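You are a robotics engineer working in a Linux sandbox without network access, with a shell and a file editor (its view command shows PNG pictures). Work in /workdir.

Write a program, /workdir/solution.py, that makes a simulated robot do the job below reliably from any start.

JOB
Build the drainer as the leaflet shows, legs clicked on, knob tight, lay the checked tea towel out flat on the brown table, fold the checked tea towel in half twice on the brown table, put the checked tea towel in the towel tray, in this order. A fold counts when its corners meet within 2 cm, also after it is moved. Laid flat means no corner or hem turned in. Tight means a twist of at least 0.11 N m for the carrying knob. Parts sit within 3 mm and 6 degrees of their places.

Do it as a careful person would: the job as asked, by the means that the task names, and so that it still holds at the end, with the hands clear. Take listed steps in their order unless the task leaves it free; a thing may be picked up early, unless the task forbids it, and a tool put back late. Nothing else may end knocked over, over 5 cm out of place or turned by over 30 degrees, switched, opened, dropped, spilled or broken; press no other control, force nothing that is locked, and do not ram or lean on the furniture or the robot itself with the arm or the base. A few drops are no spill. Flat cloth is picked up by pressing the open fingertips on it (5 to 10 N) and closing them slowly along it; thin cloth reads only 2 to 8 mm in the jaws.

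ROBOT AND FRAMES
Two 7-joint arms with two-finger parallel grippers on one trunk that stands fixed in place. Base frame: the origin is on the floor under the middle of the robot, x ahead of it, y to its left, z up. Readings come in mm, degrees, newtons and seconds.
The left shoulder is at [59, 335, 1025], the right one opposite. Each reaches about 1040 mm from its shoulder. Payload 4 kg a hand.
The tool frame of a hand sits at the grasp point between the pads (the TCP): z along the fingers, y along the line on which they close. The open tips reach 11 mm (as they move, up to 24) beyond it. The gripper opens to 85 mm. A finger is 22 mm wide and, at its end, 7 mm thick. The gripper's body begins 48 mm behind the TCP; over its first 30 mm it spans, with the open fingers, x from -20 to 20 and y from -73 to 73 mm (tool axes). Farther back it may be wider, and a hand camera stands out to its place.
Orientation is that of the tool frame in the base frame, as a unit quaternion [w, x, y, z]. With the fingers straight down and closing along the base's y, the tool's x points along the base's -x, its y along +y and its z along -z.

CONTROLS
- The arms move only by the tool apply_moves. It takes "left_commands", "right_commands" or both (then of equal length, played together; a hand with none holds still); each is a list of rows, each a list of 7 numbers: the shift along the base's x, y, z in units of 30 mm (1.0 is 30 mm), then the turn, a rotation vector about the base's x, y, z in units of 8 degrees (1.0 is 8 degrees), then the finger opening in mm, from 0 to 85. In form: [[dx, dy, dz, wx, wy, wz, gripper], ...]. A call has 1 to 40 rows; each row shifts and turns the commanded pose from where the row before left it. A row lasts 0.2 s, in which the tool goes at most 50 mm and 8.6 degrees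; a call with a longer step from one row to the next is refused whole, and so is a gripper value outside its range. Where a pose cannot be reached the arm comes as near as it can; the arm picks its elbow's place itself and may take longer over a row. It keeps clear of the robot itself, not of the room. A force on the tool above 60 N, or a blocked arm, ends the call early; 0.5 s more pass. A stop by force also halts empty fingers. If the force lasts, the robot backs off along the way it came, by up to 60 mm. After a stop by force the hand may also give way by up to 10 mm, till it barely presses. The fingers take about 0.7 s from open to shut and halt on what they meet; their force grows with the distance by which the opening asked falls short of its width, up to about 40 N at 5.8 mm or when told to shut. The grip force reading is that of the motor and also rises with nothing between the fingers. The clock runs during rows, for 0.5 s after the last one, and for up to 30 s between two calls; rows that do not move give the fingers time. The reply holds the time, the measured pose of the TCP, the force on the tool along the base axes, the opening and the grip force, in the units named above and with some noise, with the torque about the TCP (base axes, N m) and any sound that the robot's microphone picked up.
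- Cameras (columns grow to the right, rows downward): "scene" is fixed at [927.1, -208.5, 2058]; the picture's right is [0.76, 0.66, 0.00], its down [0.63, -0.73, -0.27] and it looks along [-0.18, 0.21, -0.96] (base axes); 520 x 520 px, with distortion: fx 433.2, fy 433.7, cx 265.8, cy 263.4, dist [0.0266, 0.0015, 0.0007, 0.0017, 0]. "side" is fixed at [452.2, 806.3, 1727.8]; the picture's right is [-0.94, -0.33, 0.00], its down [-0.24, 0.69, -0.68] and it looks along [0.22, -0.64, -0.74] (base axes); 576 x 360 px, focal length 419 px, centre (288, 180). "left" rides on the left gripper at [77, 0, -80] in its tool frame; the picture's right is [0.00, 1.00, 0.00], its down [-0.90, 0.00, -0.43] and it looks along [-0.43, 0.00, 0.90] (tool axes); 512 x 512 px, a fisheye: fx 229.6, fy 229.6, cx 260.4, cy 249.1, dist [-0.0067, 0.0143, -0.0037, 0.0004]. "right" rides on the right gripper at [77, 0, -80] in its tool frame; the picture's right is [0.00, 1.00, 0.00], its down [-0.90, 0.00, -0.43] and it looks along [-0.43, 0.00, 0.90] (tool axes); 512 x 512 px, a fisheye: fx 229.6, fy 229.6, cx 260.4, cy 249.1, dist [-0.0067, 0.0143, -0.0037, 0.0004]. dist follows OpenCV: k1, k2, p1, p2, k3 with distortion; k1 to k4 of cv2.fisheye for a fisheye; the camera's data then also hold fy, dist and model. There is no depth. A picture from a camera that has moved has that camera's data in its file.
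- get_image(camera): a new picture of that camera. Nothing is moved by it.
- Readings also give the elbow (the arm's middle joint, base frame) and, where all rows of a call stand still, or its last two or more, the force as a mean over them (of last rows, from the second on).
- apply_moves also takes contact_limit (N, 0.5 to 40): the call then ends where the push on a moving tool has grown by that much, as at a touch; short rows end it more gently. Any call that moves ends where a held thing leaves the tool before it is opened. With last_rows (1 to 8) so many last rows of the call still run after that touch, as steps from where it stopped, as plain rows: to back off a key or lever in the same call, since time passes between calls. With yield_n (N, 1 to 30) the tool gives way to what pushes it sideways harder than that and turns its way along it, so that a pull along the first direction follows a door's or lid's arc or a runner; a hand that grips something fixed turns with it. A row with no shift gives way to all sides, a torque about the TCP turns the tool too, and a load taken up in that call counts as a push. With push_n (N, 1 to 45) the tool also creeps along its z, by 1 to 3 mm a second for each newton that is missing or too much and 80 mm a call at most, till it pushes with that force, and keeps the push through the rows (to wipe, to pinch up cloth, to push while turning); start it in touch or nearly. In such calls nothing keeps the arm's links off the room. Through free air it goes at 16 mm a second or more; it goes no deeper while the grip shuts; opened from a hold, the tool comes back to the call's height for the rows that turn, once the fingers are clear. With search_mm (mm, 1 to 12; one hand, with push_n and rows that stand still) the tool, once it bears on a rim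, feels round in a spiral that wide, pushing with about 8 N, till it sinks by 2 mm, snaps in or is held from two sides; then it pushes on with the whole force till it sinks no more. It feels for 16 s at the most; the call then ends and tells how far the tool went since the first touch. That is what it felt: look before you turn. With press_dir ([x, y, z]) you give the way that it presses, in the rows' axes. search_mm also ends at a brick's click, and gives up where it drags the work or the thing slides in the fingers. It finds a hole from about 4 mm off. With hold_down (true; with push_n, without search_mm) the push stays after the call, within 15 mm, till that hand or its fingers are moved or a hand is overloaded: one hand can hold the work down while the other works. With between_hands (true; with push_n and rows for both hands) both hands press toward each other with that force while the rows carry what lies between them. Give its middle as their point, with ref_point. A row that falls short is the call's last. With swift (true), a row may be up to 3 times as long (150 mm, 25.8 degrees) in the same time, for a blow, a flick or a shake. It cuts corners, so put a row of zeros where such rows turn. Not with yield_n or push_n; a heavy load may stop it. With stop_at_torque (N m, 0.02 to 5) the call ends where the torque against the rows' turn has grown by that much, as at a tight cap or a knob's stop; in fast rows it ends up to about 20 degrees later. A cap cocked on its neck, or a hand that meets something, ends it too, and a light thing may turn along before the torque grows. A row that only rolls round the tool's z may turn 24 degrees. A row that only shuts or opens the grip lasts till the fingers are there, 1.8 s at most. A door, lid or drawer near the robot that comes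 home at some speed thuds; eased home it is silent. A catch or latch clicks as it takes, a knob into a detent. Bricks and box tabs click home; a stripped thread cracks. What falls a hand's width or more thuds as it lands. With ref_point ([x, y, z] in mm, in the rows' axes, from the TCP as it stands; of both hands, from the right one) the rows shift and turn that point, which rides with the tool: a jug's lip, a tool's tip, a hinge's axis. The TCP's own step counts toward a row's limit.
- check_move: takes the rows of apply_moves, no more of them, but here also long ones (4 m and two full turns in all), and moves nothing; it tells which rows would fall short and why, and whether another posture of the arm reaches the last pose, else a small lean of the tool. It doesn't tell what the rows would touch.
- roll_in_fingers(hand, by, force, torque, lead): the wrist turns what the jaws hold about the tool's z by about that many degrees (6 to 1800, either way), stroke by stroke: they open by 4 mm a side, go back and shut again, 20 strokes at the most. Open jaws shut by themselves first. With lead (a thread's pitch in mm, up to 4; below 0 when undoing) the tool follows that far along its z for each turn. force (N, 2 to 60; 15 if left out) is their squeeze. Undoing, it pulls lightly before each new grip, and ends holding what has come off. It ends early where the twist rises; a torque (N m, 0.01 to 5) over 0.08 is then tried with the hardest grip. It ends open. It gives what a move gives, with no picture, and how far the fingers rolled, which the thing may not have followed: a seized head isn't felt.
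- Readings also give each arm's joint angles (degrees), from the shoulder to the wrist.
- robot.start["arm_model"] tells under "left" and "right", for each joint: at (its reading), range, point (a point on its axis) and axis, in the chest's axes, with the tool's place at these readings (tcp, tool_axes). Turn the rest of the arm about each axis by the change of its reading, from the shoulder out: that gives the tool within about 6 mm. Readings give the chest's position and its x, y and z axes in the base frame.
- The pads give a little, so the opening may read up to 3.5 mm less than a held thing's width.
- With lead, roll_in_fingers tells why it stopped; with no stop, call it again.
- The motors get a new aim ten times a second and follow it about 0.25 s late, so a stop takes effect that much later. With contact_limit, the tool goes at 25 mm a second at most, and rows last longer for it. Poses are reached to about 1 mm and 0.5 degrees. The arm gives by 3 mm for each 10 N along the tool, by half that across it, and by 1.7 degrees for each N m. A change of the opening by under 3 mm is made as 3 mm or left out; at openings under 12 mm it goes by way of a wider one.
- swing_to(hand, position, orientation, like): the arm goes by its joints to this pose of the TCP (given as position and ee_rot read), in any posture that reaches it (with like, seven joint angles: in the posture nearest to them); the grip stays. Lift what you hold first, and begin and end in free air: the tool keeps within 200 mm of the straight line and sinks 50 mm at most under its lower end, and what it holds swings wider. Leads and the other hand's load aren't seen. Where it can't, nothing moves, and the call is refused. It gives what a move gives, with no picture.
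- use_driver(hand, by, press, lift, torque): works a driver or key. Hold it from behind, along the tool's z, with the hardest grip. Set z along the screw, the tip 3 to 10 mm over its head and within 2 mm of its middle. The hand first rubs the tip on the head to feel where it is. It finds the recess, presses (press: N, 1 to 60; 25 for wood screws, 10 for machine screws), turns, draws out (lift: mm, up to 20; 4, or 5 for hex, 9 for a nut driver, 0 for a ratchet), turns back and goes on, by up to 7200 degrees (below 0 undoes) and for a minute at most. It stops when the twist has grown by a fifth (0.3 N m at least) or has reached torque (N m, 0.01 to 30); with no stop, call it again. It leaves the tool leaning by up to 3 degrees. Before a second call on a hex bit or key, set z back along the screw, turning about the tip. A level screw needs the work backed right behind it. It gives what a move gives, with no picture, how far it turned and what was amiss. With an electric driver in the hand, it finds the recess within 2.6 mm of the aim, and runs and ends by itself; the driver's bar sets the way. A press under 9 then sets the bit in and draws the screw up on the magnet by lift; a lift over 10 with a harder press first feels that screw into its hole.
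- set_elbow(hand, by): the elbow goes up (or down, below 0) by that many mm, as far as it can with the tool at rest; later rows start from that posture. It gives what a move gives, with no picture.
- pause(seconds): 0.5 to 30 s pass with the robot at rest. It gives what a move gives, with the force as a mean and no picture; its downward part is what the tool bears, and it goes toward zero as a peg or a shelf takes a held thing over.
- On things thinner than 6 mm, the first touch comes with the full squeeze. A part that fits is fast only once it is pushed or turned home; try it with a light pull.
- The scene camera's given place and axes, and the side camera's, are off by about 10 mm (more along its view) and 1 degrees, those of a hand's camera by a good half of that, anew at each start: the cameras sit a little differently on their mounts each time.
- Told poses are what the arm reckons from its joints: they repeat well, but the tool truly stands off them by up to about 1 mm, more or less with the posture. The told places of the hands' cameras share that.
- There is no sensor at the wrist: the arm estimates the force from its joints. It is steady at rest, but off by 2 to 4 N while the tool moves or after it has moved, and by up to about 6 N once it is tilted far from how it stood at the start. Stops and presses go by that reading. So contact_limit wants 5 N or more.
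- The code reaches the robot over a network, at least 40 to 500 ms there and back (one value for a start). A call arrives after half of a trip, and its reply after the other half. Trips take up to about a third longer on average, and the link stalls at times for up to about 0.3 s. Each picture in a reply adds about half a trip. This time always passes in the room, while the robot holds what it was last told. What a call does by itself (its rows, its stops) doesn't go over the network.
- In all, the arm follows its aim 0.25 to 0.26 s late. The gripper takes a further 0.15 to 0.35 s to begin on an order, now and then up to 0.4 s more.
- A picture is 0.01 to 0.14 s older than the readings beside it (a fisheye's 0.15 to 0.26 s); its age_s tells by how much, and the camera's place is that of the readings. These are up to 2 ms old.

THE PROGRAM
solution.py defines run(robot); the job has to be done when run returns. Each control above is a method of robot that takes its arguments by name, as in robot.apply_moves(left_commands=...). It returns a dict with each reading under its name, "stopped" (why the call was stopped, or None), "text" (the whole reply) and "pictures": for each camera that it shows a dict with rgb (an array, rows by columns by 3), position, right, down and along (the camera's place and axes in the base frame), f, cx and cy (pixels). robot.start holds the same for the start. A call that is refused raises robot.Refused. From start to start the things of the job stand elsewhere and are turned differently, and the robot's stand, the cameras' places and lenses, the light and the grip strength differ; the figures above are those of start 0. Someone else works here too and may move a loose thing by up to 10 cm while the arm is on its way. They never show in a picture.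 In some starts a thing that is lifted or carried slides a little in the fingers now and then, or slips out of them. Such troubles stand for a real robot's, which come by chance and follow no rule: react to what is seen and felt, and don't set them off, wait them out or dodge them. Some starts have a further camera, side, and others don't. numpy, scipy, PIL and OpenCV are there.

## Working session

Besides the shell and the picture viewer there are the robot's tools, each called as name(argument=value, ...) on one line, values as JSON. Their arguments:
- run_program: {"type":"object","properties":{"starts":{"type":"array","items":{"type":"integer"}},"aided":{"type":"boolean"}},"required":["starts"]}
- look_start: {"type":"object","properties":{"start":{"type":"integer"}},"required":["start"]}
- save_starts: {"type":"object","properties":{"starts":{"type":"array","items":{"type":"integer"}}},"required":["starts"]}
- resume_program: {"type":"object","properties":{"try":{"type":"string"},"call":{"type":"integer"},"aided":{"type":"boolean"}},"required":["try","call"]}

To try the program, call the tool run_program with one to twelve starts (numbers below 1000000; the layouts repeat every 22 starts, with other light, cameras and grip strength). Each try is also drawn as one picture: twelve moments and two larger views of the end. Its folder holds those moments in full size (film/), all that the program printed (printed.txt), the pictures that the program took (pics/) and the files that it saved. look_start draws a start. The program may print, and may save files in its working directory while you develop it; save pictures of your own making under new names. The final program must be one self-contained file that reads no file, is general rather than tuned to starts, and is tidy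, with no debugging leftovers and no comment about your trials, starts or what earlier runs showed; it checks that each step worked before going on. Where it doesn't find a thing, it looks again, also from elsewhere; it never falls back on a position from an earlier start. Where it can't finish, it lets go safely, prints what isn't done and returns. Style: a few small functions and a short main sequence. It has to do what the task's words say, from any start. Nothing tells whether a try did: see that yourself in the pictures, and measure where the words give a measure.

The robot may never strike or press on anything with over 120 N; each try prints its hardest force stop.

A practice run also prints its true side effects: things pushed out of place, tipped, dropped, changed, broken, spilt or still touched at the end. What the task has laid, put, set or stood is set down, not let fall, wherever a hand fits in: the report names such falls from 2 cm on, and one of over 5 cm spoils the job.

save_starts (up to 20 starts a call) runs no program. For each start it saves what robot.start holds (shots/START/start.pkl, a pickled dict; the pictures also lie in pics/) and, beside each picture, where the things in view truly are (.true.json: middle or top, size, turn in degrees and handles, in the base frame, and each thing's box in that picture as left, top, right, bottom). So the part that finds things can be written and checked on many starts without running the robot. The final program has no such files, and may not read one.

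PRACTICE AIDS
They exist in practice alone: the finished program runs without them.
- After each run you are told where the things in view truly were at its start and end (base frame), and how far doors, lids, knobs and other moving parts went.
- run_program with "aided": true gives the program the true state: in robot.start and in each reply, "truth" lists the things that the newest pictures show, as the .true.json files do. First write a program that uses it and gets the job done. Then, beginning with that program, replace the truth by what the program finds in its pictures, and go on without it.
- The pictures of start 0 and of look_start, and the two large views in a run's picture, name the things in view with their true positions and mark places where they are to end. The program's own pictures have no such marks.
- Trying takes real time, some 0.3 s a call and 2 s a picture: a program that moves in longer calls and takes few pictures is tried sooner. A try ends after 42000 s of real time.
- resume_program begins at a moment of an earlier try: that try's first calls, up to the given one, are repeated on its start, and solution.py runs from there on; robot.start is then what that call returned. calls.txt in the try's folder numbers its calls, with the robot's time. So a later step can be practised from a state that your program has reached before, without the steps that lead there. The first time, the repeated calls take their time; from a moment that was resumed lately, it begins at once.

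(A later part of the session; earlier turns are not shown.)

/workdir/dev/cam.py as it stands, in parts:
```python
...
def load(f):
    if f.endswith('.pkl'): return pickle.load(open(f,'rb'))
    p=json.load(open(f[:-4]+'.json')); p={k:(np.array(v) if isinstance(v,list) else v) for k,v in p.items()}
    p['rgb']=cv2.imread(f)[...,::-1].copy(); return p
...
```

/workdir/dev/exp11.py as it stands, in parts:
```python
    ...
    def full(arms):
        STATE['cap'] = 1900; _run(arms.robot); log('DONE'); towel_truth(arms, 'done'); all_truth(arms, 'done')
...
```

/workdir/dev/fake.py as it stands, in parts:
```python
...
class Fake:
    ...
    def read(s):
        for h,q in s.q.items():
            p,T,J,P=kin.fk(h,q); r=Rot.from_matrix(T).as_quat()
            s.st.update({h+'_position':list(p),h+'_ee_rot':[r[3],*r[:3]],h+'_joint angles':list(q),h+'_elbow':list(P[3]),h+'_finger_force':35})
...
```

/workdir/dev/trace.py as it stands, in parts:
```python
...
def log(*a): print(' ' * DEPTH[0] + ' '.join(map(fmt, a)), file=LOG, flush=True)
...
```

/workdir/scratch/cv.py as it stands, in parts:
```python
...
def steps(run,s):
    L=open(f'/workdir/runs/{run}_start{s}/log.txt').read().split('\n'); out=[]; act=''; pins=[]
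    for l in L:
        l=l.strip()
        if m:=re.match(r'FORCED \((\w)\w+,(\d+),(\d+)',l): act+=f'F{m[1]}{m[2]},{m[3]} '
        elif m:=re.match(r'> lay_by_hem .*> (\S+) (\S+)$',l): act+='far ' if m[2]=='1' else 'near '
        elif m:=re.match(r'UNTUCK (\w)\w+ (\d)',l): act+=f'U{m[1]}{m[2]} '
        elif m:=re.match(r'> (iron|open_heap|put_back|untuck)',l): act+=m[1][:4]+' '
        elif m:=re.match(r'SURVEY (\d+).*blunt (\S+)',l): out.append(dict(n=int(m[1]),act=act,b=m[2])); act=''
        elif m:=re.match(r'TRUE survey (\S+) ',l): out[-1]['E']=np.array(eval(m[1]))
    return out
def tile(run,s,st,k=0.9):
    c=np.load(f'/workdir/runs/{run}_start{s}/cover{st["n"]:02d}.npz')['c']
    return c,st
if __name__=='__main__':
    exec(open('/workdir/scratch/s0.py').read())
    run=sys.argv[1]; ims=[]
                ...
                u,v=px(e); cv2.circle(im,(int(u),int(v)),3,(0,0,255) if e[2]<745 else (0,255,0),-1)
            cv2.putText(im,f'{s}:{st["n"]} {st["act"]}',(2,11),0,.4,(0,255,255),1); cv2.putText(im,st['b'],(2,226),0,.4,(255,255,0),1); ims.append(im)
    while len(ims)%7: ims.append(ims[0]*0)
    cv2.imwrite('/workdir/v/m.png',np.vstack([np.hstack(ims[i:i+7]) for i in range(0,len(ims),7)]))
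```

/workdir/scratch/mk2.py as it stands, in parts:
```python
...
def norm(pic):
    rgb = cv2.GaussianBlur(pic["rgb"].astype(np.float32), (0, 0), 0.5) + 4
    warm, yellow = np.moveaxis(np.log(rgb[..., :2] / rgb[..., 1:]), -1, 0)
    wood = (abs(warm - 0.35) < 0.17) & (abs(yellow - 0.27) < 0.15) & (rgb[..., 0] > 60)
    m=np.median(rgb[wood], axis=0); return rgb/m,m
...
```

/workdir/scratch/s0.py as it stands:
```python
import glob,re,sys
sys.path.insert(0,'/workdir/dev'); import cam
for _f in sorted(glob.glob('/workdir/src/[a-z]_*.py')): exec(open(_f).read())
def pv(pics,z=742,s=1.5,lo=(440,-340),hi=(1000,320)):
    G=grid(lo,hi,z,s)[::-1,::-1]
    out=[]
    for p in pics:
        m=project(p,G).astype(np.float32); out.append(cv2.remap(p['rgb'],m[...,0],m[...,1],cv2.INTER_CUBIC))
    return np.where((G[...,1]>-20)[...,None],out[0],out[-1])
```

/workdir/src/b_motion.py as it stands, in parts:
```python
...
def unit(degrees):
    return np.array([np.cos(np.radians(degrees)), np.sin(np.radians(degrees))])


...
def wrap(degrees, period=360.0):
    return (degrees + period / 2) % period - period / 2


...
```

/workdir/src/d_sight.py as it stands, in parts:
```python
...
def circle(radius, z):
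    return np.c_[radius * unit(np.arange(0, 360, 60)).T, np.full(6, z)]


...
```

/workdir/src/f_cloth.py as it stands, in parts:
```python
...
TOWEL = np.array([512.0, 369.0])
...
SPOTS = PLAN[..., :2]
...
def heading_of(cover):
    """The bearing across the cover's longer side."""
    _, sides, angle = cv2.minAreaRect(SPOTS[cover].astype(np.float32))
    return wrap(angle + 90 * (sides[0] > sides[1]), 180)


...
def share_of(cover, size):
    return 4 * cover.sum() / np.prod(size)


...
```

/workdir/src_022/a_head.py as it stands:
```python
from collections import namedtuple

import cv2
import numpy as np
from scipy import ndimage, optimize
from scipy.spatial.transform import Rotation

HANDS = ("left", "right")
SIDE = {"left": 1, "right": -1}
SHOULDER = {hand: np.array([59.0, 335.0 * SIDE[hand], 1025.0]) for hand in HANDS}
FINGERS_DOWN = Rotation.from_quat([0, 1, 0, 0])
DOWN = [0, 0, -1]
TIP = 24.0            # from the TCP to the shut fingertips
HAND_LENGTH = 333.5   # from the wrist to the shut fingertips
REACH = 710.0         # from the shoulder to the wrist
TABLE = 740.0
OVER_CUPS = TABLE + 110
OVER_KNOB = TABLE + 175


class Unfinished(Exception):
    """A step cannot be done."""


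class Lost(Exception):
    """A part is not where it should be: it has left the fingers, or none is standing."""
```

```bash
cd /workdir && cat > scratch/cv2_.py <<'E'
import sys
sys.argv=sys.argv
src=open('/workdir/scratch/cv.py').read().split("if __name__")[0]; exec(src)
exec(open('/workdir/scratch/s0.py').read())
ims=[]
for a in sys.argv[1:]:
    run,s,*r=a.split(':'); lo,hi=map(int,r[0].split('-')) if r else (2,99)
    for st in steps(run,s):
        if not lo<=st['n']<=hi: continue
        c,_=tile(run,s,st); im=np.full((190,220,3),30,np.uint8)
        px=lambda P:(np.int32((330-P[...,1])/3),np.int32((990-P[...,0])/3))
        u,v=px(SPOTS[c]); ok=(u>=0)&(u<220)&(v>=0)&(v<190); im[v[ok],u[ok]]=(150,150,150)
        for e in st.get('E',[]):
            u,v=px(e); cv2.circle(im,(int(u),int(v)),3,(0,0,255) if e[2]<745 else (0,255,0),-1)
        cv2.putText(im,f'{s}:{st["n"]} {st["act"]}',(2,11),0,.4,(0,255,255),1); cv2.putText(im,st['b'],(2,186),0,.4,(255,255,0),1); ims.append(im)
while len(ims)%8: ims.append(ims[0]*0)
cv2.imwrite('/workdir/v/m.png',np.vstack([np.hstack(ims[i:i+8]) for i in range(0,len(ims),8)]))
E
sed -i "s/act+='far ' if m\[2\]=='1' else 'near '/act+='side ' if abs(float(m[1]))>50 else 'far ' if m[2]=='1' else 'near '/" scratch/cv.py
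python scratch/cv2_.py 030:223:2-9 030:226:2-9 030:227:2-9 031:1006:2-9 029:1004:2-9 029:1010:2-9 028:212:2-9 028:215:2-9
```

```text
(no output)
```

View /workdir/v/m.png

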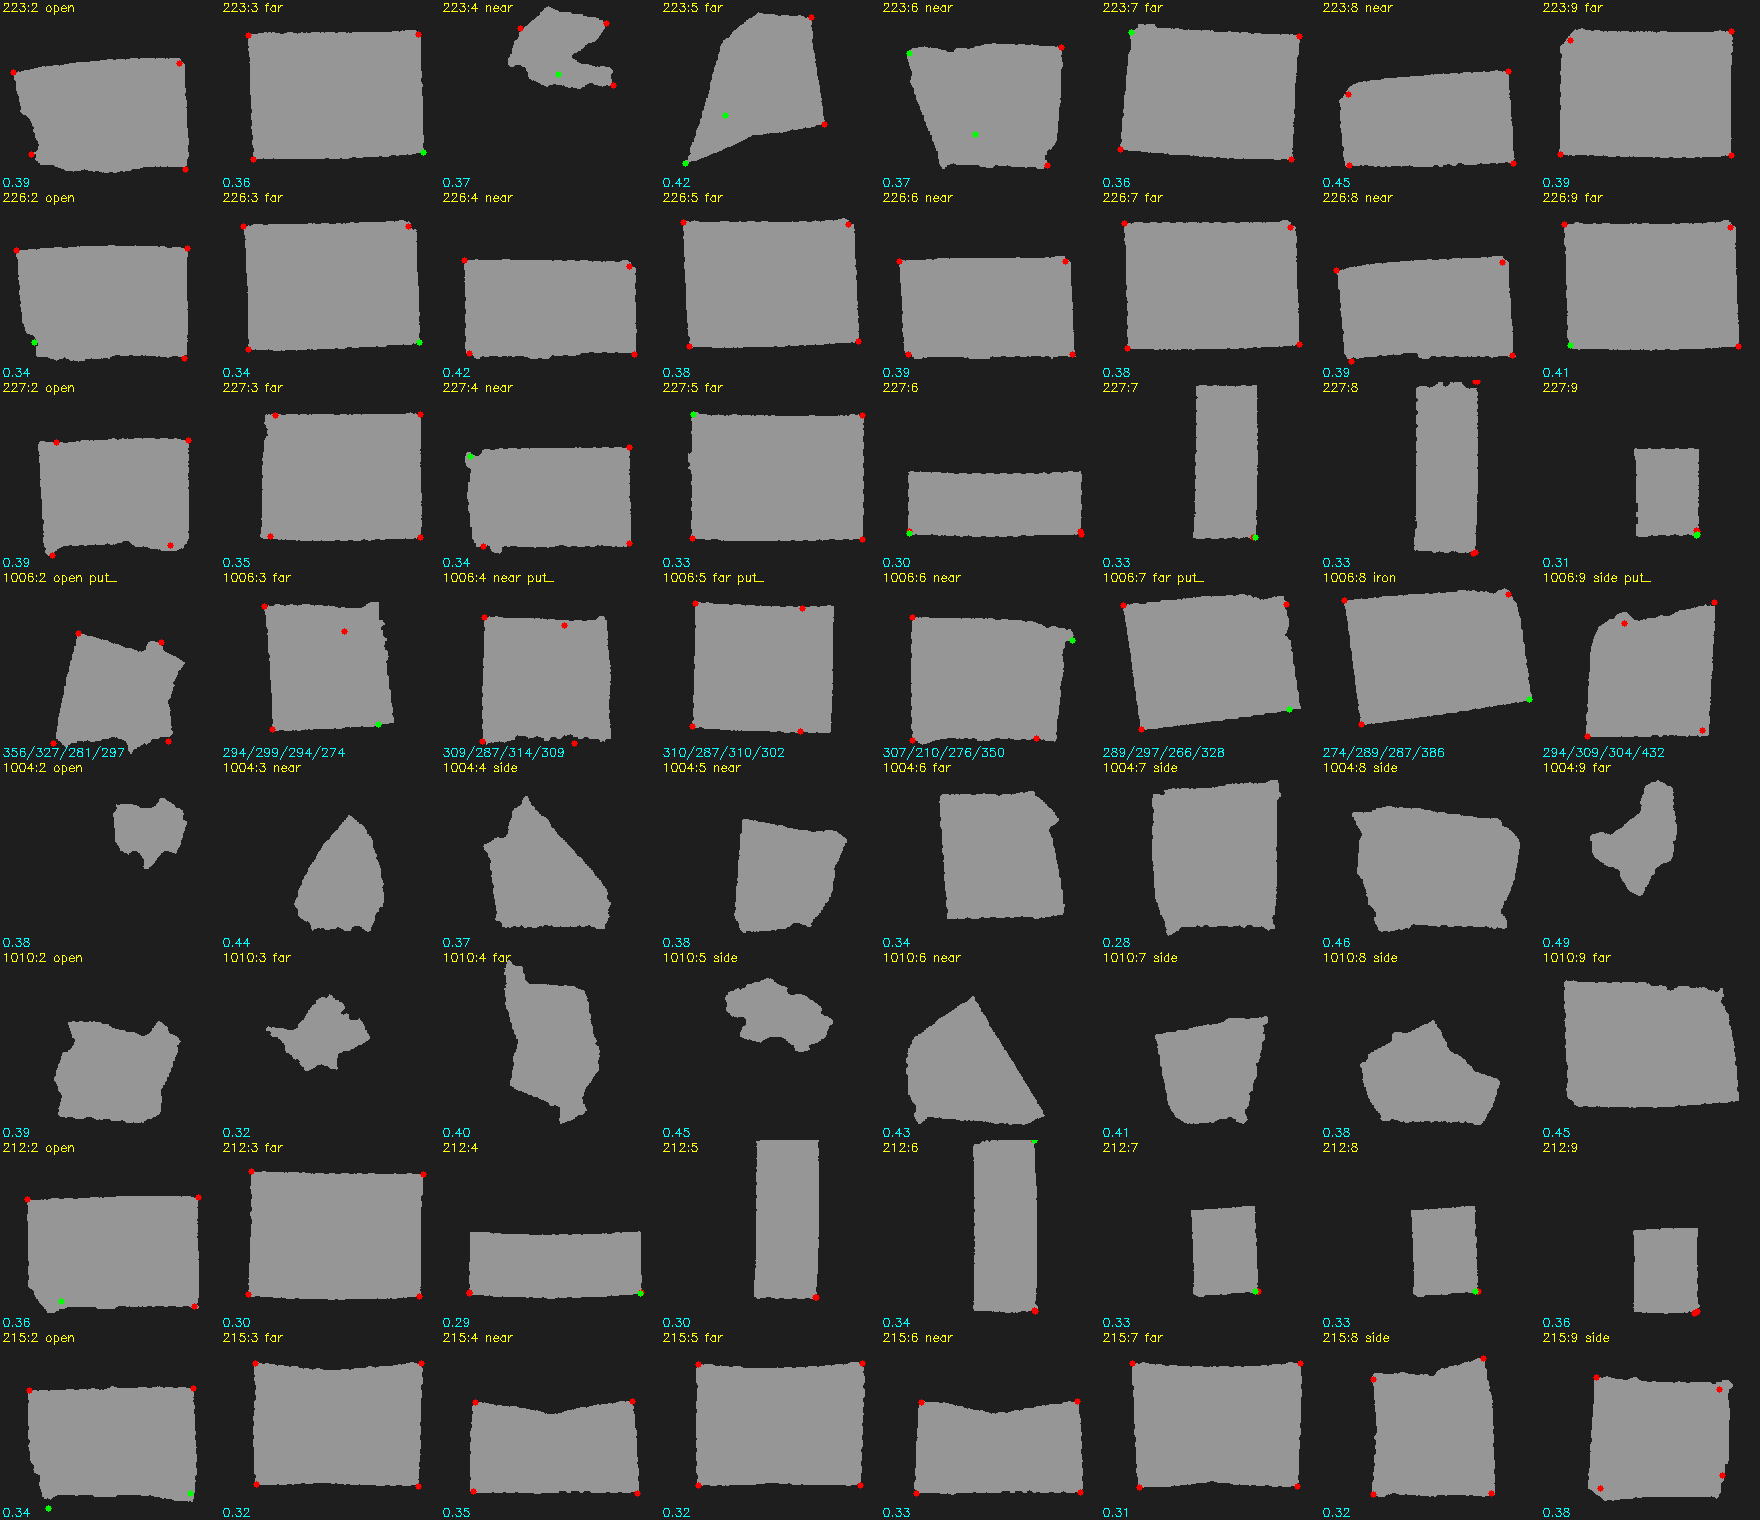

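```bash
cd /workdir && awk '/^SURVEY 2 /,/^SURVEY 4 /' runs/030_start226/log.txt | cut -c1-230 | head -70; cat dev/exp15.py
```

```text
_run, _pinch, _land = run, pinch, lay_of_the_land
def pinch(arms, poses, middle, opening):
    f = STATE.pop('force', None)
    inside = lambda d: {h: in_reach(h, shifted(p, *d[h] * unit(bearing(middle - p[:2]))), bearing(p[4:])) for h, p in poses.items()}
    if f in ('P', 'R'):
        gather(arms, poses, opening)
        if f == 'R': put_back(arms, poses, opening)
        else: arms.move({h: shifted(arms.aim[h], z=-17) for h in poses}); let_go(arms, poses, opening)
        poses = inside(dict(left=6, right=6)); opening += 8
    if f == 'F': poses = inside(dict(left=40, right=0))
    if f == 'G': poses = inside(dict(left=0, right=28))
    if f == 'O': poses = {h: shifted(p, x=12 * (h == 'left') - 5 * (h == 'right')) for h, p in poses.items()}
    return _pinch(arms, poses, middle, opening)
def lay_of_the_land(arms, drainer):
    STATE['cap'] = arms.robot.t + STATE['span']; return _land(arms, drainer)
def run(robot):
    k = layout_no(robot); STATE['trust'] = True
    def full(arms):
        STATE['cap'] = 1300; STATE['span'] = 640; _run(arms.robot); log('DONE'); towel_truth(arms, 'done'); all_truth(arms, 'done')
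    def begin(arms):
        STATE['span'] = 800
        clear_table(arms)
        return lay_of_the_land(arms, calibrate(arms, 'left', BASE))
    def finish(arms, layout, cover):
        r = fold_twice(arms, layout, cover, 15) and put_in_tray(arms, layout, 15); print('folded', r, arms.robot.t); log('DONE', r)
    def forced(arms):
        layout = begin(arms)
        cover = lay_flat(arms, layout, True); print('flat', arms.robot.t)
        for f in {10: 'OPR', 12: 'FRP', 13: 'OGR', 14: 'RPF', 15: 'PGR', 17: 'ROF', 18: 'GPR', 19: 'RFP'}[k]:
            log('FORCED', f); STATE['force'] = f
            if f == 'O': fold_lengthwise(arms, layout, cover)
            else: lay_by_hem(arms, layout, cover, heading_of(cover), 1); string_out(arms, layout)
            cover = lay_flat(arms, layout, False); print(f, 'flat', arms.robot.t)
        finish(arms, layout, cover)
    def refold(arms):
        layout = begin(arms)
        for n in range(3):
            cover = lay_flat(arms, layout, n == 0); print('flat', arms.robot.t)
            finish(arms, layout, cover)
    guarded(robot, full if k in (11, 16) else refold if k in (2, 3) else forced)
```

```bash
cd /workdir && grep -n "SURVEY" runs/030_start226/log.txt | head -4 | cut -c1-60; a=$(grep -n "SURVEY 2 " runs/030_start226/log.txt | cut -d: -f1); sed -n "$a,+48p" runs/030_start226/log.txt | cut -c1-260
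```

```text
77: SURVEY 1 pic 18 head -5.47 ((884,88),(784,144),(762,-140
133: SURVEY 2 pic 26 head 2.54 ((808,280),(494,222),(498,-22
198: SURVEY 3 pic 34 head 2.31 ((880,258),(512,242),(536,-26
257: SURVEY 4 pic 42 head 0.00 ((776,256),(502,250),(502,-25
 SURVEY 2 pic 26 head 2.54 ((808,280),(494,222),(498,-228),(814,-230)) sides (510,319,450,316) area 0.861 blunt 0.34 ymax 280.00
 #90 pic 27 scene
 TRUE survey ((810,282,741),(815,-233,741),(485,-224,699),(532,227,747)) top 773 open 0.85 gaps (515,602,332,283,540,455)
 = is_rectangle False
 = lies_crosswise False
 = lies_crosswise False
 > lay_by_hem   <198000> 2.54 1 
  > pinch  {left:[800.0,250.0,742.3,182.5,12.0,0.5],right:[804.0,-202.0,742.3,-177.5,12.0,0.5]} [657.5,14.9] 32 1.96 
   #91 183s l [795.5,249.6,789.7] w 32.3/0 F [0.8,-1.6,-1.0] q[16,66,30,45,-29,61,3] e225   (left joints allow a turn about the tool's z of: [190.0, -190.0],right joints allow a turn about the tool's z of: [190.0, -180.0])
   #91 183s r [799.4,-203.0,789.6] w 32.3/0 F [0.6,-1.5,-1.4] q[23,70,44,42,-44,66,8] e-181   (left joints allow a turn about the tool's z of: [190.0, -190.0],right joints allow a turn about the tool's z of: [190.0, -180.0])
   #92 185s l [794.9,249.1,768.0] w 32.3/0 F [0.0,0.4,-1.6] q[16,68,29,46,-29,58,3] e223 {contact_limit:8}  (left joints allow a turn about the tool's z of: [190.0, -190.0],right joints allow a turn about the tool's z of: [190.0, -180.0])
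   #92 185s r [799.3,-203.2,767.3] w 32.3/0 F [1.1,-0.3,-0.8] q[23,72,43,43,-44,64,9] e-180 {contact_limit:8}  (left joints allow a turn about the tool's z of: [190.0, -190.0],right joints allow a turn about the tool's z of: [190.0, -180.0])
   #93 194s l [797.4,241.4,767.7] w 5.0/6 F [-2.0,-5.7,8.1] q[16,68,28,47,-30,57,3] e222 {push_n:8,press_dir:(0,0,-1)}  (left joints allow a turn about the tool's z of: [190.0, -190.0],right joints allow a turn about the tool's z of: [190.0, -180.0])
   #93 194s r [801.3,-195.7,767.2] w 5.6/7 F [0.4,5.9,8.2] q[22,72,42,42,-44,63,9] e-180 {push_n:8,press_dir:(0,0,-1)}  (left joints allow a turn about the tool's z of: [190.0, -190.0],right joints allow a turn about the tool's z of: [190.0, -180.0])
   #94 195s l [795.0,243.3,777.1] w 2.3/45 F [-0.8,-3.7,-0.8] q[16,67,28,46,-29,59,2] e222   (left joints allow a turn about the tool's z of: [190.0, -190.0],right joints allow a turn about the tool's z of: [190.0, -180.0])
   #94 195s r [798.9,-196.8,778.1] w 5.9/9 F [2.4,3.9,-2.1] q[22,71,42,42,-43,65,8] e-182   (left joints allow a turn about the tool's z of: [190.0, -190.0],right joints allow a turn about the tool's z of: [190.0, -180.0])
   #95 198s r [798.9,-192.8,778.0] w 0.0/36 F [1.3,-1.6,-2.4] q[22,71,42,42,-43,65,8] e-182  stopped in row 2 (right hand): the held thing left the tool; the commanded pose is now the measured one (right joints allow a turn about the tool's z of: [190.0, -180.
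   TIGHTEN {left:(2.30,45.10),right:(5.90,8.70)} {left:(2.00,45.10),right:(0.00,36.10)}
   #96 pic 28 scene
   TRUE gather ((810,265,741),(828,-212,741),(476,-229,712),(511,159,742)) top 765 open 0.85 gaps (477,597,353,317,487,390)
   #97 198s r [799.7,-192.8,766.6] w 0.0/36 F [0.6,-1.8,5.1] q[22,71,41,42,-43,63,8] e-181   (right joints allow a turn about the tool's z of: [190.0, -180.0])
   #98 200s r [799.6,-192.9,766.7] w 39.9/0 F [-0.8,-0.6,-0.9] q[22,72,41,42,-43,64,8] e-182   (right joints allow a turn about the tool's z of: [190.0, -180.0])
   #99 202s r [798.5,-192.5,832.6] w 39.9/0 F [-1.0,0.0,-2.1] q[22,67,42,38,-41,70,6] e-189   (right joints allow a turn about the tool's z of: [180.0, -180.0])
   #100 203s r [794.8,-194.0,789.3] w 39.9/0 F [-0.7,-0.4,-0.3] q[23,69,41,43,-41,64,7] e-179   (right joints allow a turn about the tool's z of: [190.0, -180.0])
   #101 204s r [794.7,-193.9,767.1] w 39.9/0 F [0.6,0.7,-1.5] q[23,71,42,44,-43,63,8] e-173 {contact_limit:8}  (right joints allow a turn about the tool's z of: [190.0, -180.0])
   #102 212s r [796.6,-189.5,766.3] w 7.3/13 F [-0.3,2.7,8.5] q[24,71,42,44,-43,62,8] e-173 {push_n:8,press_dir:(0,0,-1)}  (right joints allow a turn about the tool's z of: [190.0, -180.0])
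   #103 214s r [793.7,-187.0,776.4] w 2.0/44 F [0.2,4.4,-1.5] q[24,70,42,44,-42,63,8] e-173   (right joints allow a turn about the tool's z of: [190.0, -180.0])
   #104 pic 29 scene
   TRUE gather ((810,260,742),(825,-199,741),(478,-231,712),(511,159,742)) top 765 open 0.84 gaps (459,593,349,315,476,392)
  < pinch True
  > draw_over_table   {left:0.00,right:0.00} ((-45,410,10),(-45,300,10),(0,210,10),(220,70,15),(345,20,24),(378,8,24)) 431.64 
   #105 215s l [794.1,244.1,836.6] w 2.3/45 F [-0.5,-6.6,-3.6] q[16,63,29,43,-27,65,1] e228   (left joints allow a turn about the tool's z of: [190.0, -180.0],right joints allow a turn about the tool's z of: [180.0, -180.0])
   #105 215s r [793.4,-187.5,836.2] w 2.0/45 F [-0.2,4.9,-1.8] q[23,66,42,41,-40,69,6] e-181   (left joints allow a turn about the tool's z of: [190.0, -180.0],right joints allow a turn about the tool's z of: [180.0, -180.0])
   #106 218s l [628.5,156.1,1173.4] w 2.0/44 F [-1.6,1.1,-1.1] q[38,28,36,52,-13,83,-9] e209   (left joints allow a turn about the tool's z of: [200.0, -180.0],right joints allow a turn about the tool's z of: [190.0, -190.0])
   #106 218s r [629.3,-156.9,1173.6] w 2.0/45 F [0.0,0.2,-2.1] q[46,31,56,53,-25,86,-2] e-172   (left joints allow a turn about the tool's z of: [200.0, -180.0],right joints allow a turn about the tool's z of: [190.0, -190.0])
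   #107 pic 30 scene
   TRUE carry_between ((650,162,1132),(663,-161,1132),(610,-216,847),(564,193,833)) top 1163 open 0.23 gaps (323,475,295,312,473,411)
   #108 219s l [628.2,200.3,1172.8] w 2.0/45 F [0.2,-1.2,-1.7] q[36,26,38,56,-14,82,-3] e224   (left joints allow a turn about the tool's z of: [190.0, -190.0],right joints allow a turn about the tool's z of: [190.0, -190.0])
   #108 219s r [629.0,-200.1,1173.6] w 2.0/45 F [0.7,0.2,0.0] q[43,29,56,57,-25,84,2] e-191   (left joints allow a turn about the tool's z of: [190.0, -190.0],right joints allow a turn about the tool's z of: [190.0, -190.0])
   #109 221s l [628.4,213.1,1172.3] w 2.0/45 F [1.2,-1.8,-2.4] q[34,25,38,57,-14,81,-2] e231 {contact_limit:5} stopped in row 6 (left hand): TOUCH's line (left joints allow a turn about the tool's z of: [190.0, -190.0],right joints allow a turn about the tool'
   #109 221s r [628.9,-214.1,1172.8] w 2.0/45 F [-0.5,3.2,-2.8] q[42,28,55,58,-24,83,3] e-198 {contact_limit:5} stopped in row 6 (left hand): TOUCH's line (left joints allow a turn about the tool's z of: [190.0, -190.0],right joints allow a turn about the tool
   = stretch 421.39
   #110 223s l [447.0,213.0,1173.9] w 2.0/45 F [-1.8,-2.5,-2.0] q[50,5,35,78,0,87,-15] e299   (left joints allow a turn about the tool's z of: [190.0, -160.0],right joints allow a turn about the tool's z of: [210.0, -190.0])
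   #110 223s r [447.2,-211.0,1173.8] w 2.0/45 F [0.9,-0.9,-2.6] q[69,6,58,79,-3,86,-11] e-280   (left joints allow a turn about the tool's z of: [190.0, -160.0],right joints allow a turn about the tool's z of: [210.0, -190.0])
   #111 pic 31 scene
   TRUE carry_between ((461,222,1131),(473,-215,1128),(414,-265,847),(377,224,836)) top 1163 open 0.2 gaps (437,565,291,306,535,490)
   #112 224s l [447.2,212.6,1173.8] w 2.0/44 F [-0.7,-3.2,-2.5] q[50,5,35,78,0,87,-15] e299   (left joints allow a turn about the tool's z of: [190.0, -160.0],right joints allow a turn about the tool's z of: [210.0, -190.0])
   #112 224s r [447.4,-211.6,1173.9] w 2.0/45 F [1.5,-0.8,-3.4] q[69,7,58,79,-3,86,-11] e-280   (left joints allow a turn about the tool's z of: [190.0, -160.0],right joints allow a turn about the tool's z of: [210.0, -190.0])
   #113 229s l [864.6,212.6,770.2] w 2.0/45 F [0.1,-0.6,2.3] q[18,71,27,42,-28,46,1] e212   (left joints allow a turn about the tool's z of: [200.0, -190.0],right joints allow a turn about the tool's z of: [190.0, -190.0])
```

```bash
cd /workdir && cat > scratch/fi.py <<'E'
import re,glob,sys,numpy as np
exec(open('/workdir/scratch/s0.py').read())
def corner(E,c,s):
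    out=unit(wrap(heading_of(c),90)+45*s); i=int(np.argmax(E[:,:2]@out)); return i,float((SPOTS[c]@out).max()-E[i,:2]@out)
rows=[]
for d in sorted(glob.glob('/workdir/runs/0[23]*_start*')):
    run=d.split('/')[-1]
    if run[:3]<'027' or run[:3]=='029' or '234' in run or run=='028_start215': continue
    try: T=open(d+'/log.txt').read()
    except: continue
    prev=None; act=None
    for l in T.split('\n'):
        l=l.strip()
        if m:=re.match(r'SURVEY (\d+)',l): n=int(m[1])
        elif m:=re.match(r'TRUE survey (\S+)',l):
            E=np.array(eval(m[1]),float)
            try: c=np.load(f'{d}/cover{n:02d}.npz')['c']
            except: continue
            if act and prev and act['laid'] and share_of(prev[1],TOWEL)>.75:
                E0,c0=prev; iL,dL=corner(E0,c0,1); iR,dR=corner(E0,c0,-1); hem=np.linalg.norm(E0[iL,:2]-E0[iR,:2]); hem2=np.linalg.norm(E[iL,:2]-E[iR,:2])
                if hem>500 and max(dL,dR)<5:
                    b=(E0[iL,:2]-E0[iR,:2])/hem; a=np.array([b[1],-b[0]]); r=[]
                    for h,s,i in (('l',1,iL),('r',-1,iR)):
                        p=act[h][-1]; off=E0[i,:2]-p[:2]
                        r.append('%s n%d in(%3d,%3d) d%3d z%2d'%(h,len(act[h]),off@a,s*off@b,corner(E,c,s)[1],E[i,2]-741))
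                    rows.append((hem2,f'{run[:3]}:{run[9:]:>4}:{n:<2} hem {hem2:3.0f} | '+' | '.join(r)))
            prev=(E,c); act=None
        elif m:=re.match(r'> lay_by_hem .*> (\S+) (\S+)$',l): act=dict(l=[],r=[],laid=0,pin=1) if abs(float(m[1]))<30 and m[2]=='1' else None
        elif act and l.startswith('> draw_over'): act['pin']=0
        elif act and l.startswith('= stretch'): act['laid']=1
        elif act and act['pin'] and (m:=re.match(r'#\d+ (\d+)s ([lr]) (\[\S+\]) w \S+ .*contact_limit:8',l)): act[m[2]].append(np.array(eval(m[3]))+[5,0,0])
for h,r in sorted(rows): print(r)
E
python scratch/fi.py
```

```text
032: 235:5  hem 358 | l n1 in( 13, 87) d 76 z 2 | r n1 in( 15, 35) d 24 z 0
032: 233:10 hem 371 | l n1 in( 17, 90) d 88 z 0 | r n1 in( 22, 30) d -2 z 0
032: 239:4  hem 389 | l n2 in( 22, 97) d 54 z 0 | r n1 in( 21, 31) d -3 z 0
032: 224:4  hem 420 | l n1 in( 22, 31) d -2 z 0 | r n2 in( 26, 92) d 48 z 0
032: 239:15 hem 426 | l n1 in(  7, 93) d 43 z 0 | r n1 in( 13, 28) d -2 z 0
032: 237:3  hem 450 | l n2 in( 12, 36) d  0 z 0 | r n1 in(  6, 68) d 40 z 0
030: 222:3  hem 469 | l n1 in( 10, 31) d -2 z 0 | r n2 in( 13, 42) d 55 z 0
031: 237:8  hem 470 | l n1 in( 36, 60) d  1 z 0 | r n1 in( 17, 30) d -4 z 0
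031: 239:7  hem 472 | l n1 in( 38, 63) d  1 z 5 | r n1 in( 15, 29) d -2 z 0
031: 238:4  hem 480 | l n1 in( 12, 29) d  0 z 0 | r n1 in( 31, 52) d  0 z 1
032: 222:3  hem 487 | l n1 in( 11, 60) d -1 z 2 | r n3 in( 15, 41) d  6 z13
030: 226:3  hem 493 | l n1 in( 10, 32) d -1 z 0 | r n2 in( 14, 39) d 11 z 0
032: 239:10 hem 503 | l n1 in( 13, 68) d  0 z 2 | r n1 in( 39, 27) d -1 z 0
032: 226:3  hem 504 | l n1 in( 11, 31) d -2 z 0 | r n1 in( 34, 51) d -4 z 0
028: 219:3  hem 506 | l n1 in(  9, 27) d  0 z 8 | r n1 in( 10, 29) d -2 z 0
032: 232:3  hem 506 | l n1 in( 52, 19) d 16 z20 | r n1 in(  9, 28) d -2 z 0
032: 233:9  hem 507 | l n1 in( 14, 30) d -3 z 0 | r n1 in( 43, 48) d -2 z 0
030: 225:3  hem 507 | l n1 in(  8, 30) d -1 z 0 | r n1 in( 11, 29) d -2 z 1
032: 233:6  hem 507 | l n2 in( 23, 94) d -2 z 0 | r n1 in( 26, 29) d -2 z 0
032: 233:8  hem 507 | l n1 in( 18, 69) d -3 z 0 | r n1 in( 32, 28) d -2 z 0
031: 233:9  hem 508 | l n1 in( 13, 29) d  0 z 6 | r n1 in( 34, 54) d -2 z 0
031: 239:6  hem 508 | l n2 in( 15, 33) d  0 z 3 | r n2 in( 18, 34) d -2 z 0
030: 228:5  hem 509 | l n1 in( 13, 22) d  2 z 2 | r n1 in( 12, 27) d -1 z 0
031: 232:6  hem 509 | l n2 in( 19, 36) d -2 z 2 | r n2 in( 19, 33) d -1 z 2
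028: 218:3  hem 509 | l n2 in( 15, 36) d -2 z 0 | r n1 in(  9, 33) d -2 z 0
032: 233:5  hem 510 | l n1 in( 16, 31) d -3 z 0 | r n1 in( 42, 47) d -3 z 0
030:1010:3  hem 510 | l n1 in(  9, 27) d  0 z 0 | r n1 in( 12, 33) d -6 z 0
031: 237:4  hem 510 | l n2 in( 16, 32) d  0 z 0 | r n2 in( 21, 34) d -4 z 0
032: 233:3  hem 510 | l n1 in( 12, 29) d -2 z 0 | r n1 in( 45, 31) d -2 z 0
031: 232:4  hem 511 | l n1 in( 40, 60) d  4 z 3 | r n1 in( 14, 28) d -2 z 2
028: 214:3  hem 511 | l n1 in(  9, 33) d -1 z 0 | r n1 in( 12, 29) d -2 z 0
031: 233:10 hem 511 | l n2 in( 16, 34) d  0 z 5 | r n2 in( 21, 34) d -3 z 0
032: 233:4  hem 511 | l n1 in( 17, 69) d -3 z 0 | r n1 in( 30, 29) d -2 z 0
032: 233:7  hem 511 | l n1 in( 17, 29) d -2 z 0 | r n1 in( 52, 29) d -3 z 0
032: 224:3  hem 512 | l n1 in( 34, 49) d -3 z 0 | r n1 in(  9, 30) d -3 z 0
031: 235:6  hem 512 | l n1 in( 12, 29) d -1 z 1 | r n1 in( 18, 33) d -6 z 0
030: 224:3  hem 512 | l n1 in(  8, 31) d -3 z 0 | r n2 in( 16, 40) d -2 z 0
031: 238:3  hem 512 | l n1 in(  8, 30) d  0 z 0 | r n1 in( 10, 30) d -1 z 1
031: 230:7  hem 512 | l n2 in( 17, 33) d -2 z 0 | r n2 in( 22, 35) d -4 z 0
030:1004:3  hem 512 | l n2 in( 15, 50) d  2 z 0 | r n1 in(  9, 33) d -4 z 0
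032: 238:3  hem 513 | l n1 in( 36, 46) d  5 z 0 | r n1 in(  9, 29) d -1 z 0
031: 235:4  hem 513 | l n2 in( 15, 33) d  0 z 3 | r n2 in( 19, 39) d -6 z 0
031: 230:5  hem 513 | l n1 in( 11, 27) d  0 z 0 | r n1 in( 12, 30) d -3 z 0
031: 232:5  hem 513 | l n2 in( 23, 33) d -4 z 2 | r n2 in( 20, 34) d -2 z 2
031: 235:7  hem 513 | l n2 in( 15, 33) d -1 z 1 | r n2 in( 20, 38) d -6 z 0
031: 237:3  hem 513 | l n1 in(  9, 29) d  0 z 0 | r n1 in( 13, 30) d -4 z 0
027: 211:3  hem 513 | l n1 in( 10, 31) d  0 z 0 | r n1 in( 12, 32) d -5 z 0
031: 230:6  hem 513 | l n2 in( 15, 33) d -2 z 0 | r n2 in( 21, 34) d -5 z 0
030: 222:5  hem 513 | l n1 in(  0, 33) d -2 z 0 | r n1 in( 14, 31) d -4 z 0
031: 235:5  hem 514 | l n1 in( 16, 31) d  0 z 1 | r n1 in( 33, 56) d -6 z 0
032: 239:3  hem 514 | l n1 in( 10, 31) d -3 z 0 | r n1 in( 33, 50) d -2 z 0
031:1001:3  hem 514 | l n1 in( 10, 29) d  0 z 0 | r n1 in( 12, 28) d -2 z 1
030:1005:3  hem 514 | l n1 in( 11, 31) d -2 z 0 | r n1 in( 11, 31) d -4 z 0
031: 223:3  hem 515 | l n1 in(  8, 29) d -1 z 0 | r n1 in( 10, 30) d -2 z 0
028: 220:3  hem 515 | l n1 in( 12, 31) d -1 z 0 | r n1 in( 11, 32) d -4 z 0
028: 212:3  hem 515 | l n2 in( 17, 37) d -3 z 0 | r n2 in( 15, 38) d -2 z 1
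```

```bash
cd /workdir && cat > scratch/curl.py <<'E'
import re,glob,sys,numpy as np
R={}
for d in sorted(glob.glob('/workdir/runs/03[012]_start*')):
    T=open(d+'/log.txt').read(); kind=None
    for l in T.split('\n'):
        l=l.strip()
        if m:=re.match(r'> lay_by_hem .*> (\S+) (\S+)$',l): kind=None if abs(float(m[1]))>30 else 'far' if m[2]=='1' else 'near'; k=0
        elif l.startswith('> open_heap'): kind='open'; k=0
        elif l.startswith('SURVEY'):
            if kind is None or 1: area=float(re.search(r'area (\S+)',l)[1])
            kind=None
        elif kind and (m:=re.match(r'TRUE carry_between (\S+)',l)):
            E=np.array(eval(m[1]),float); E=E[np.argsort(-E[:,2])]; k+=1
            if k<=2 and (area>.85 or kind=='open'):
                top,bot=E[:2],E[2:]; top=top[np.argsort(top[:,1])]; bot=bot[np.argsort(bot[:,1])]
                R.setdefault((kind,k),[]).append(np.r_[(bot-top)[:,0],bot[:,2]-740,(bot-top)[:,1]])
for k,v in sorted(R.items()):
    v=np.array(v); print(k,len(v),'dx R,L / z R,L / dy R,L'); print(np.int32(np.percentile(v,[10,50,90],axis=0)))
E
python scratch/curl.py
```

```text
('far', 1) 55 dx R,L / z R,L / dy R,L
[[-56 -77  83  72 -57  24]
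 [-31 -42  94  88 -29  51]
 [  4  -9 115 102  17  77]]
('far', 2) 55 dx R,L / z R,L / dy R,L
[[-77 -86  82  75 -49   3]
 [-42 -61  95  89 -33  29]
 [-23 -34 117 103 -10  54]]
('near', 1) 29 dx R,L / z R,L / dy R,L
[[-32 -24  88  60 -55   0]
 [ -8   9  99  90 -39  34]
 [ 59  38 109 123  -5  51]]
('near', 2) 29 dx R,L / z R,L / dy R,L
[[-14  -4 104  77 -54 -15]
 [  6  12 120 114 -22  23]
 [ 55  43 130 146   3  50]]
('open', 1) 33 dx R,L / z R,L / dy R,L
[[-54 -14  85  71 -76 -41]
 [-15  67 115  79 -53   8]
 [ 25  89 130 122 -13  43]]
('open', 2) 33 dx R,L / z R,L / dy R,L
[[-38 -33 103  78 -48 -81]
 [-14  32 134  97 -37 -12]
 [ 12  88 153 154 -14  17]]
```

```bash
cd /workdir && cat src/a_head.py src/b_motion.py src/z_main.py; cat scratch/t15.py
```

```text
from collections import namedtuple
from contextlib import suppress
from itertools import product

import cv2
import numpy as np
from scipy import ndimage, optimize
from scipy.spatial.transform import Rotation

HANDS = ("left", "right")
SIDE = {"left": 1, "right": -1}
SHOULDER = {hand: np.array([59.0, 335.0 * SIDE[hand], 1025.0]) for hand in HANDS}
FINGERS_DOWN = Rotation.from_quat([0, 1, 0, 0])
DOWN = [0, 0, -1]
TIP = 24.0            # from the TCP to the shut fingertips
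HAND_LENGTH = 333.5   # from the wrist to the shut fingertips
REACH = 710.0         # from the shoulder to the wrist
WRIST_DOWN = [15, 22, 20, 90, -10, 68, 0]   # joint angles of two postures with the elbow up
WRIST_BACK = [-5, 25, 0, 112, 100, -60, 5]
TABLE = 740.0
OVER_CUPS = TABLE + 110
OVER_KNOB = TABLE + 175


class Unfinished(Exception):
    """A step cannot be done."""


class Missing(Unfinished):
    """A part is not to be found, neither standing nor fallen."""


class Lost(Exception):
    """A part is not where it should be: it has left the fingers, or none is standing."""


# ---------------------------------------------------------------- motion
# A pose holds the place of the shut fingertips, the hand's yaw, and its lean:
# a level vector that points where the fingers point, as long as the angle.

def unit(degrees):
    return np.array([np.cos(np.radians(degrees)), np.sin(np.radians(degrees))])


def bearing(v):
    return np.degrees(np.arctan2(v[1], v[0]))


def wrap(degrees, period=360.0):
    return (degrees + period / 2) % period - period / 2


def leaning(lean):
    return Rotation.from_rotvec([lean[1], -lean[0], 0], degrees=True)


def turn_of(pose):
    return leaning(pose[4:6]) * Rotation.from_euler("z", pose[3], degrees=True) * FINGERS_DOWN


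def posed(tip, turn, rough_yaw):
    """The pose with this turn; its yaw is the one within half a turn of `rough_yaw`."""
    along = turn.apply([0, 0, 1])
    lean = unit(bearing(along)) * np.degrees(np.arccos(np.clip(-along[2], -1, 1)))
    yaw = bearing((leaning(lean).inv() * turn).apply([-1, 0, 0]))
    return np.array([*tip, rough_yaw + wrap(yaw - rough_yaw), *lean])


def tip_loss(width):
    """How much shorter the fingers are at this opening."""
    return np.interp(width, [16, 34, 52, 85], [0, 1, 3.7, 13])


def shifted(pose, x=0.0, y=0.0, z=0.0):
    return pose + np.array([x, y, z, 0, 0, 0])


def raised(pose, z):
    return shifted(pose, z=max(0.0, z - pose[2]))


def wrist_of(pose):
    return pose[:3] - turn_of(pose).apply([0, 0, HAND_LENGTH])


def reach_needed(hand, pose):
    return np.linalg.norm(wrist_of(pose) - SHOULDER[hand])


def in_reach(hand, pose, towards=None):
    """The pose, leaning on `towards` (or away from the shoulder) as far as it takes to reach it."""
    way = np.r_[0, 0, 0, 0, unit(bearing(pose[:2] - SHOULDER[hand][:2]) if towards is None else towards)]
    while reach_needed(hand, pose) > REACH and np.linalg.norm(pose[4:]) < 80:
        pose = pose + way
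    return pose


def pose_of(hand, xy, z, heading=0.0, lean=(0.0, 0.0), towards=None):
    """A pose in reach with the hand's camera on the side of `heading`."""
    return in_reach(hand, np.array([xy[0], xy[1], z, heading + 180 * SIDE[hand], *lean], float), towards)


class Arms:
    """Plays paths of poses on the two arms and keeps the newest readings."""

    def __init__(self, robot):
        self.robot = robot
        self.carried = None   # the width of the part in the left hand
        self.opening = {h: float(np.clip(robot.start[h + "_width"], 0, 85)) for h in HANDS}
        self.aim = {h: np.zeros(6) for h in HANDS}
        self.mount = {h: np.zeros(6) for h in HANDS}
        self.take_afresh(robot.start)

    def pose(self, hand):
        w, x, y, z = self.reply[hand + "_ee_rot"]
        turn = Rotation.from_quat([x, y, z, w])
        return posed(self.reply[hand + "_position"] + turn.apply([0, 0, TIP]), turn, self.aim[hand][3])

    def width(self, hand):
        return self.reply[hand + "_width"]

    def heard(self, sound):
        return any(line.startswith("heard") and sound in line for line in self.reply["text"].splitlines())

    def take(self, reply, exact=False):
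        """Note a reply. After a plain move the aim is only nudged towards the noisy reading."""
        self.reply = reply
        for hand in HANDS:
            error = self.pose(hand) - self.aim[hand]
            self.aim[hand] += error * (0.3 if exact and np.abs(error).max() < 2.5 else 1.0)

    def take_afresh(self, reply):
        """Note a reply after any turn of the hands, both pointing down; the joints tell which way round they are wound."""
        for hand in HANDS:
            forearm = np.array(reply[hand + "_position"][:2]) - reply[hand + "_elbow"][:2]
            self.aim[hand][3] = bearing(forearm) + SIDE[hand] * (180 - reply[hand + "_joint angles"][6])
        self.take(reply)

    def row(self, hand, pose, opening):
        before, after = turn_of(self.aim[hand]), turn_of(pose)
        shift = pose[:3] - self.aim[hand][:3] - after.apply([0, 0, TIP]) + before.apply([0, 0, TIP])
        turn = (after * before.inv()).as_rotvec(degrees=True)
        self.aim[hand], self.opening[hand] = np.array(pose, float), opening
        shift, turn = shift / max(1, np.linalg.norm(shift) / 49), turn / max(1, np.linalg.norm(turn) / 8.5)
        return [*map(float, shift / 30), *map(float, turn / 8), float(opening)]

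    def play(self, tracks, **options):
        """Play one pose and opening per row for each hand; False if that was cut short."""
        for first in range(0, len(next(iter(tracks.values()))), 40):
            yaws = {hand: self.aim[hand][3] for hand in tracks}
            commands = {hand + "_commands": [self.row(hand, *step) for step in track[first:first + 40]]
                        for hand, track in tracks.items()}
            reply = self.robot.apply_moves(**commands, **options)
            for hand in tracks if reply["stopped"] else ():
                self.aim[hand][3] = (self.aim[hand][3] + yaws[hand]) / 2
            self.take(reply, exact=not reply["stopped"] and "push_n" not in options)
            if self.carried and abs(self.width("left") - self.carried) > 4:
                self.carried = None
                raise Lost
            if reply["stopped"] or "out of reach" in reply["text"]:
                return False
        return True

    def move(self, paths, opening=None, step=45.0, turn=8.0, **options):
        """Move each hand in `paths` through its poses, the hands keeping pace with each other."""
        paths = {h: [self.aim[h], *np.atleast_2d(p)] for h, p in paths.items()}
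        tracks = {h: [] for h in paths}
        for k in range(1, len(next(iter(paths.values())))):
            spans = [p[k] - p[k - 1] for p in paths.values()]
            rows = max(max(np.linalg.norm(s[:3]) / step, np.linalg.norm(s[3:]) / turn) for s in spans)
            shares = np.linspace(0, 1, max(1, int(np.ceil(rows))) + 1)[1:]
            for (hand, path), span in zip(paths.items(), spans):
                width = self.opening[hand] if opening is None else opening
                tracks[hand] += [(path[k - 1] + s * span, width) for s in shares]
        return self.play(tracks, **options)

    def swing(self, hand, pose, posture):
        """Go to a pose in free air: by the joints, to the posture nearest to the given one, or else straight."""
        turn = turn_of(pose)
        try:
            reply = self.robot.swing_to(hand=hand, position=(pose[:3] - turn.apply([0, 0, TIP])).tolist(),
                                        orientation=np.roll(turn.as_quat(), 1).tolist(), like=posture)
        except self.robot.Refused:
            self.move({hand: pose})
        else:
            self.aim[hand] = pose.copy()
            self.take(reply)

    def lift_elbow(self, hand):
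        self.take(self.robot.set_elbow(hand=hand, by=300), exact=True)

    def fingers(self, hands, openings, **options):
        """Stand still while the fingers go through these openings, one per row."""
        return self.play({h: [(self.aim[h].copy(), w) for w in openings] for h in hands}, **options)

    def picture(self, hand):
        self.robot.pause(seconds=0.5)
        pic = remounted(self.robot.get_image(camera=hand)["pictures"][hand], self.mount[hand])
        return dict(pic, **tints(pic))


# ---------------------------------------------------------------- the job

def clear_hands(arms):
    """Set down what a hand still holds, open both and take them out of the way."""
    arms.carried = None
    for hand in HANDS:
        if arms.opening[hand] == 0 and arms.width(hand) > 0.25:
            pose = arms.aim[hand]
            arms.move({hand: np.r_[max(pose[0], 560), pose[1], TABLE + 10, pose[3:]]}, contact_limit=7)
            arms.fingers([hand], [min(85, arms.width(hand) + 16)])
        arms.move({hand: overhead(arms, hand)})
        park(arms, hand)


def run(robot):
    arms = Arms(robot)
    to_do = ["build the drainer", "lay the towel flat, fold it twice and put it in the tray"]
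    try:
        for hand in HANDS:
            arms.swing(hand, park_pose(hand), WRIST_DOWN)
        drainer = build_drainer(arms)
        to_do.pop(0)
        finish_towel(arms, drainer)
        to_do.pop(0)
    except (Unfinished, robot.Refused) as trouble:
        print(f"Stopped, as {trouble}. Not done: {'; '.join(to_do)}.")
    clear_hands(arms)
import sys; sys.path.insert(0,'/workdir/dev')
exec(open('/workdir/scratch/s0.py').read())
import fake
STATE={'i':0}; log=lambda *a:print(*[np.int32(x).tolist() if isinstance(x,np.ndarray) else x for x in a]); towel_truth=lambda *a:None
exec(open('/workdir/dev/exp16.py').read())
class F(fake.Fake):
    def apply_moves(s,**k): return super().apply_moves(**k)
def rect(c,size,h):
    d=SPOTS-c; return (np.abs(d@unit(h))<size[0]/2)&(np.abs(d@unit(h+90))<size[1]/2)
R=F(3); A=Arms(R); A.picture=lambda h:None
tray=np.array([695,-420,770,0,0,0.]); dr=np.array([610,358,756,5,0,0.])
L=Layout(500,-15,beside(dr,PLAN,68)&(np.abs(outside(tray,PLAN))>30)&(SPOTS[...,0]>512)&(SPOTS[...,0]<895),tray,dr)
for h in HANDS: A.swing(h,park_pose(h),WRIST_DOWN)
_t=tip_log
def tip_log(a,h,o,tag): print('   ',tag,np.int32(a.aim[h]).tolist(),np.int32(R.q[h]).tolist())
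for hand in HANDS:
  for v,x in ((0,700),(2,700),(3,700),(1,700),(1,600),(2,600),(0,600)):
    A.move({h:[overhead(A,h),view_pose(h,-15+150*SIDE[h])] for h in HANDS},85)
    c=rect((x,-15),(370,512),0)&(SPOTS[...,0]>500); c&=SPOTS@unit(45*SIDE[hand])<(SPOTS[c]@unit(45*SIDE[hand])).max()-25
    if v==1 and x==600: draw_near(A,L,c)
    untuck(A,L,c,hand,v)
```

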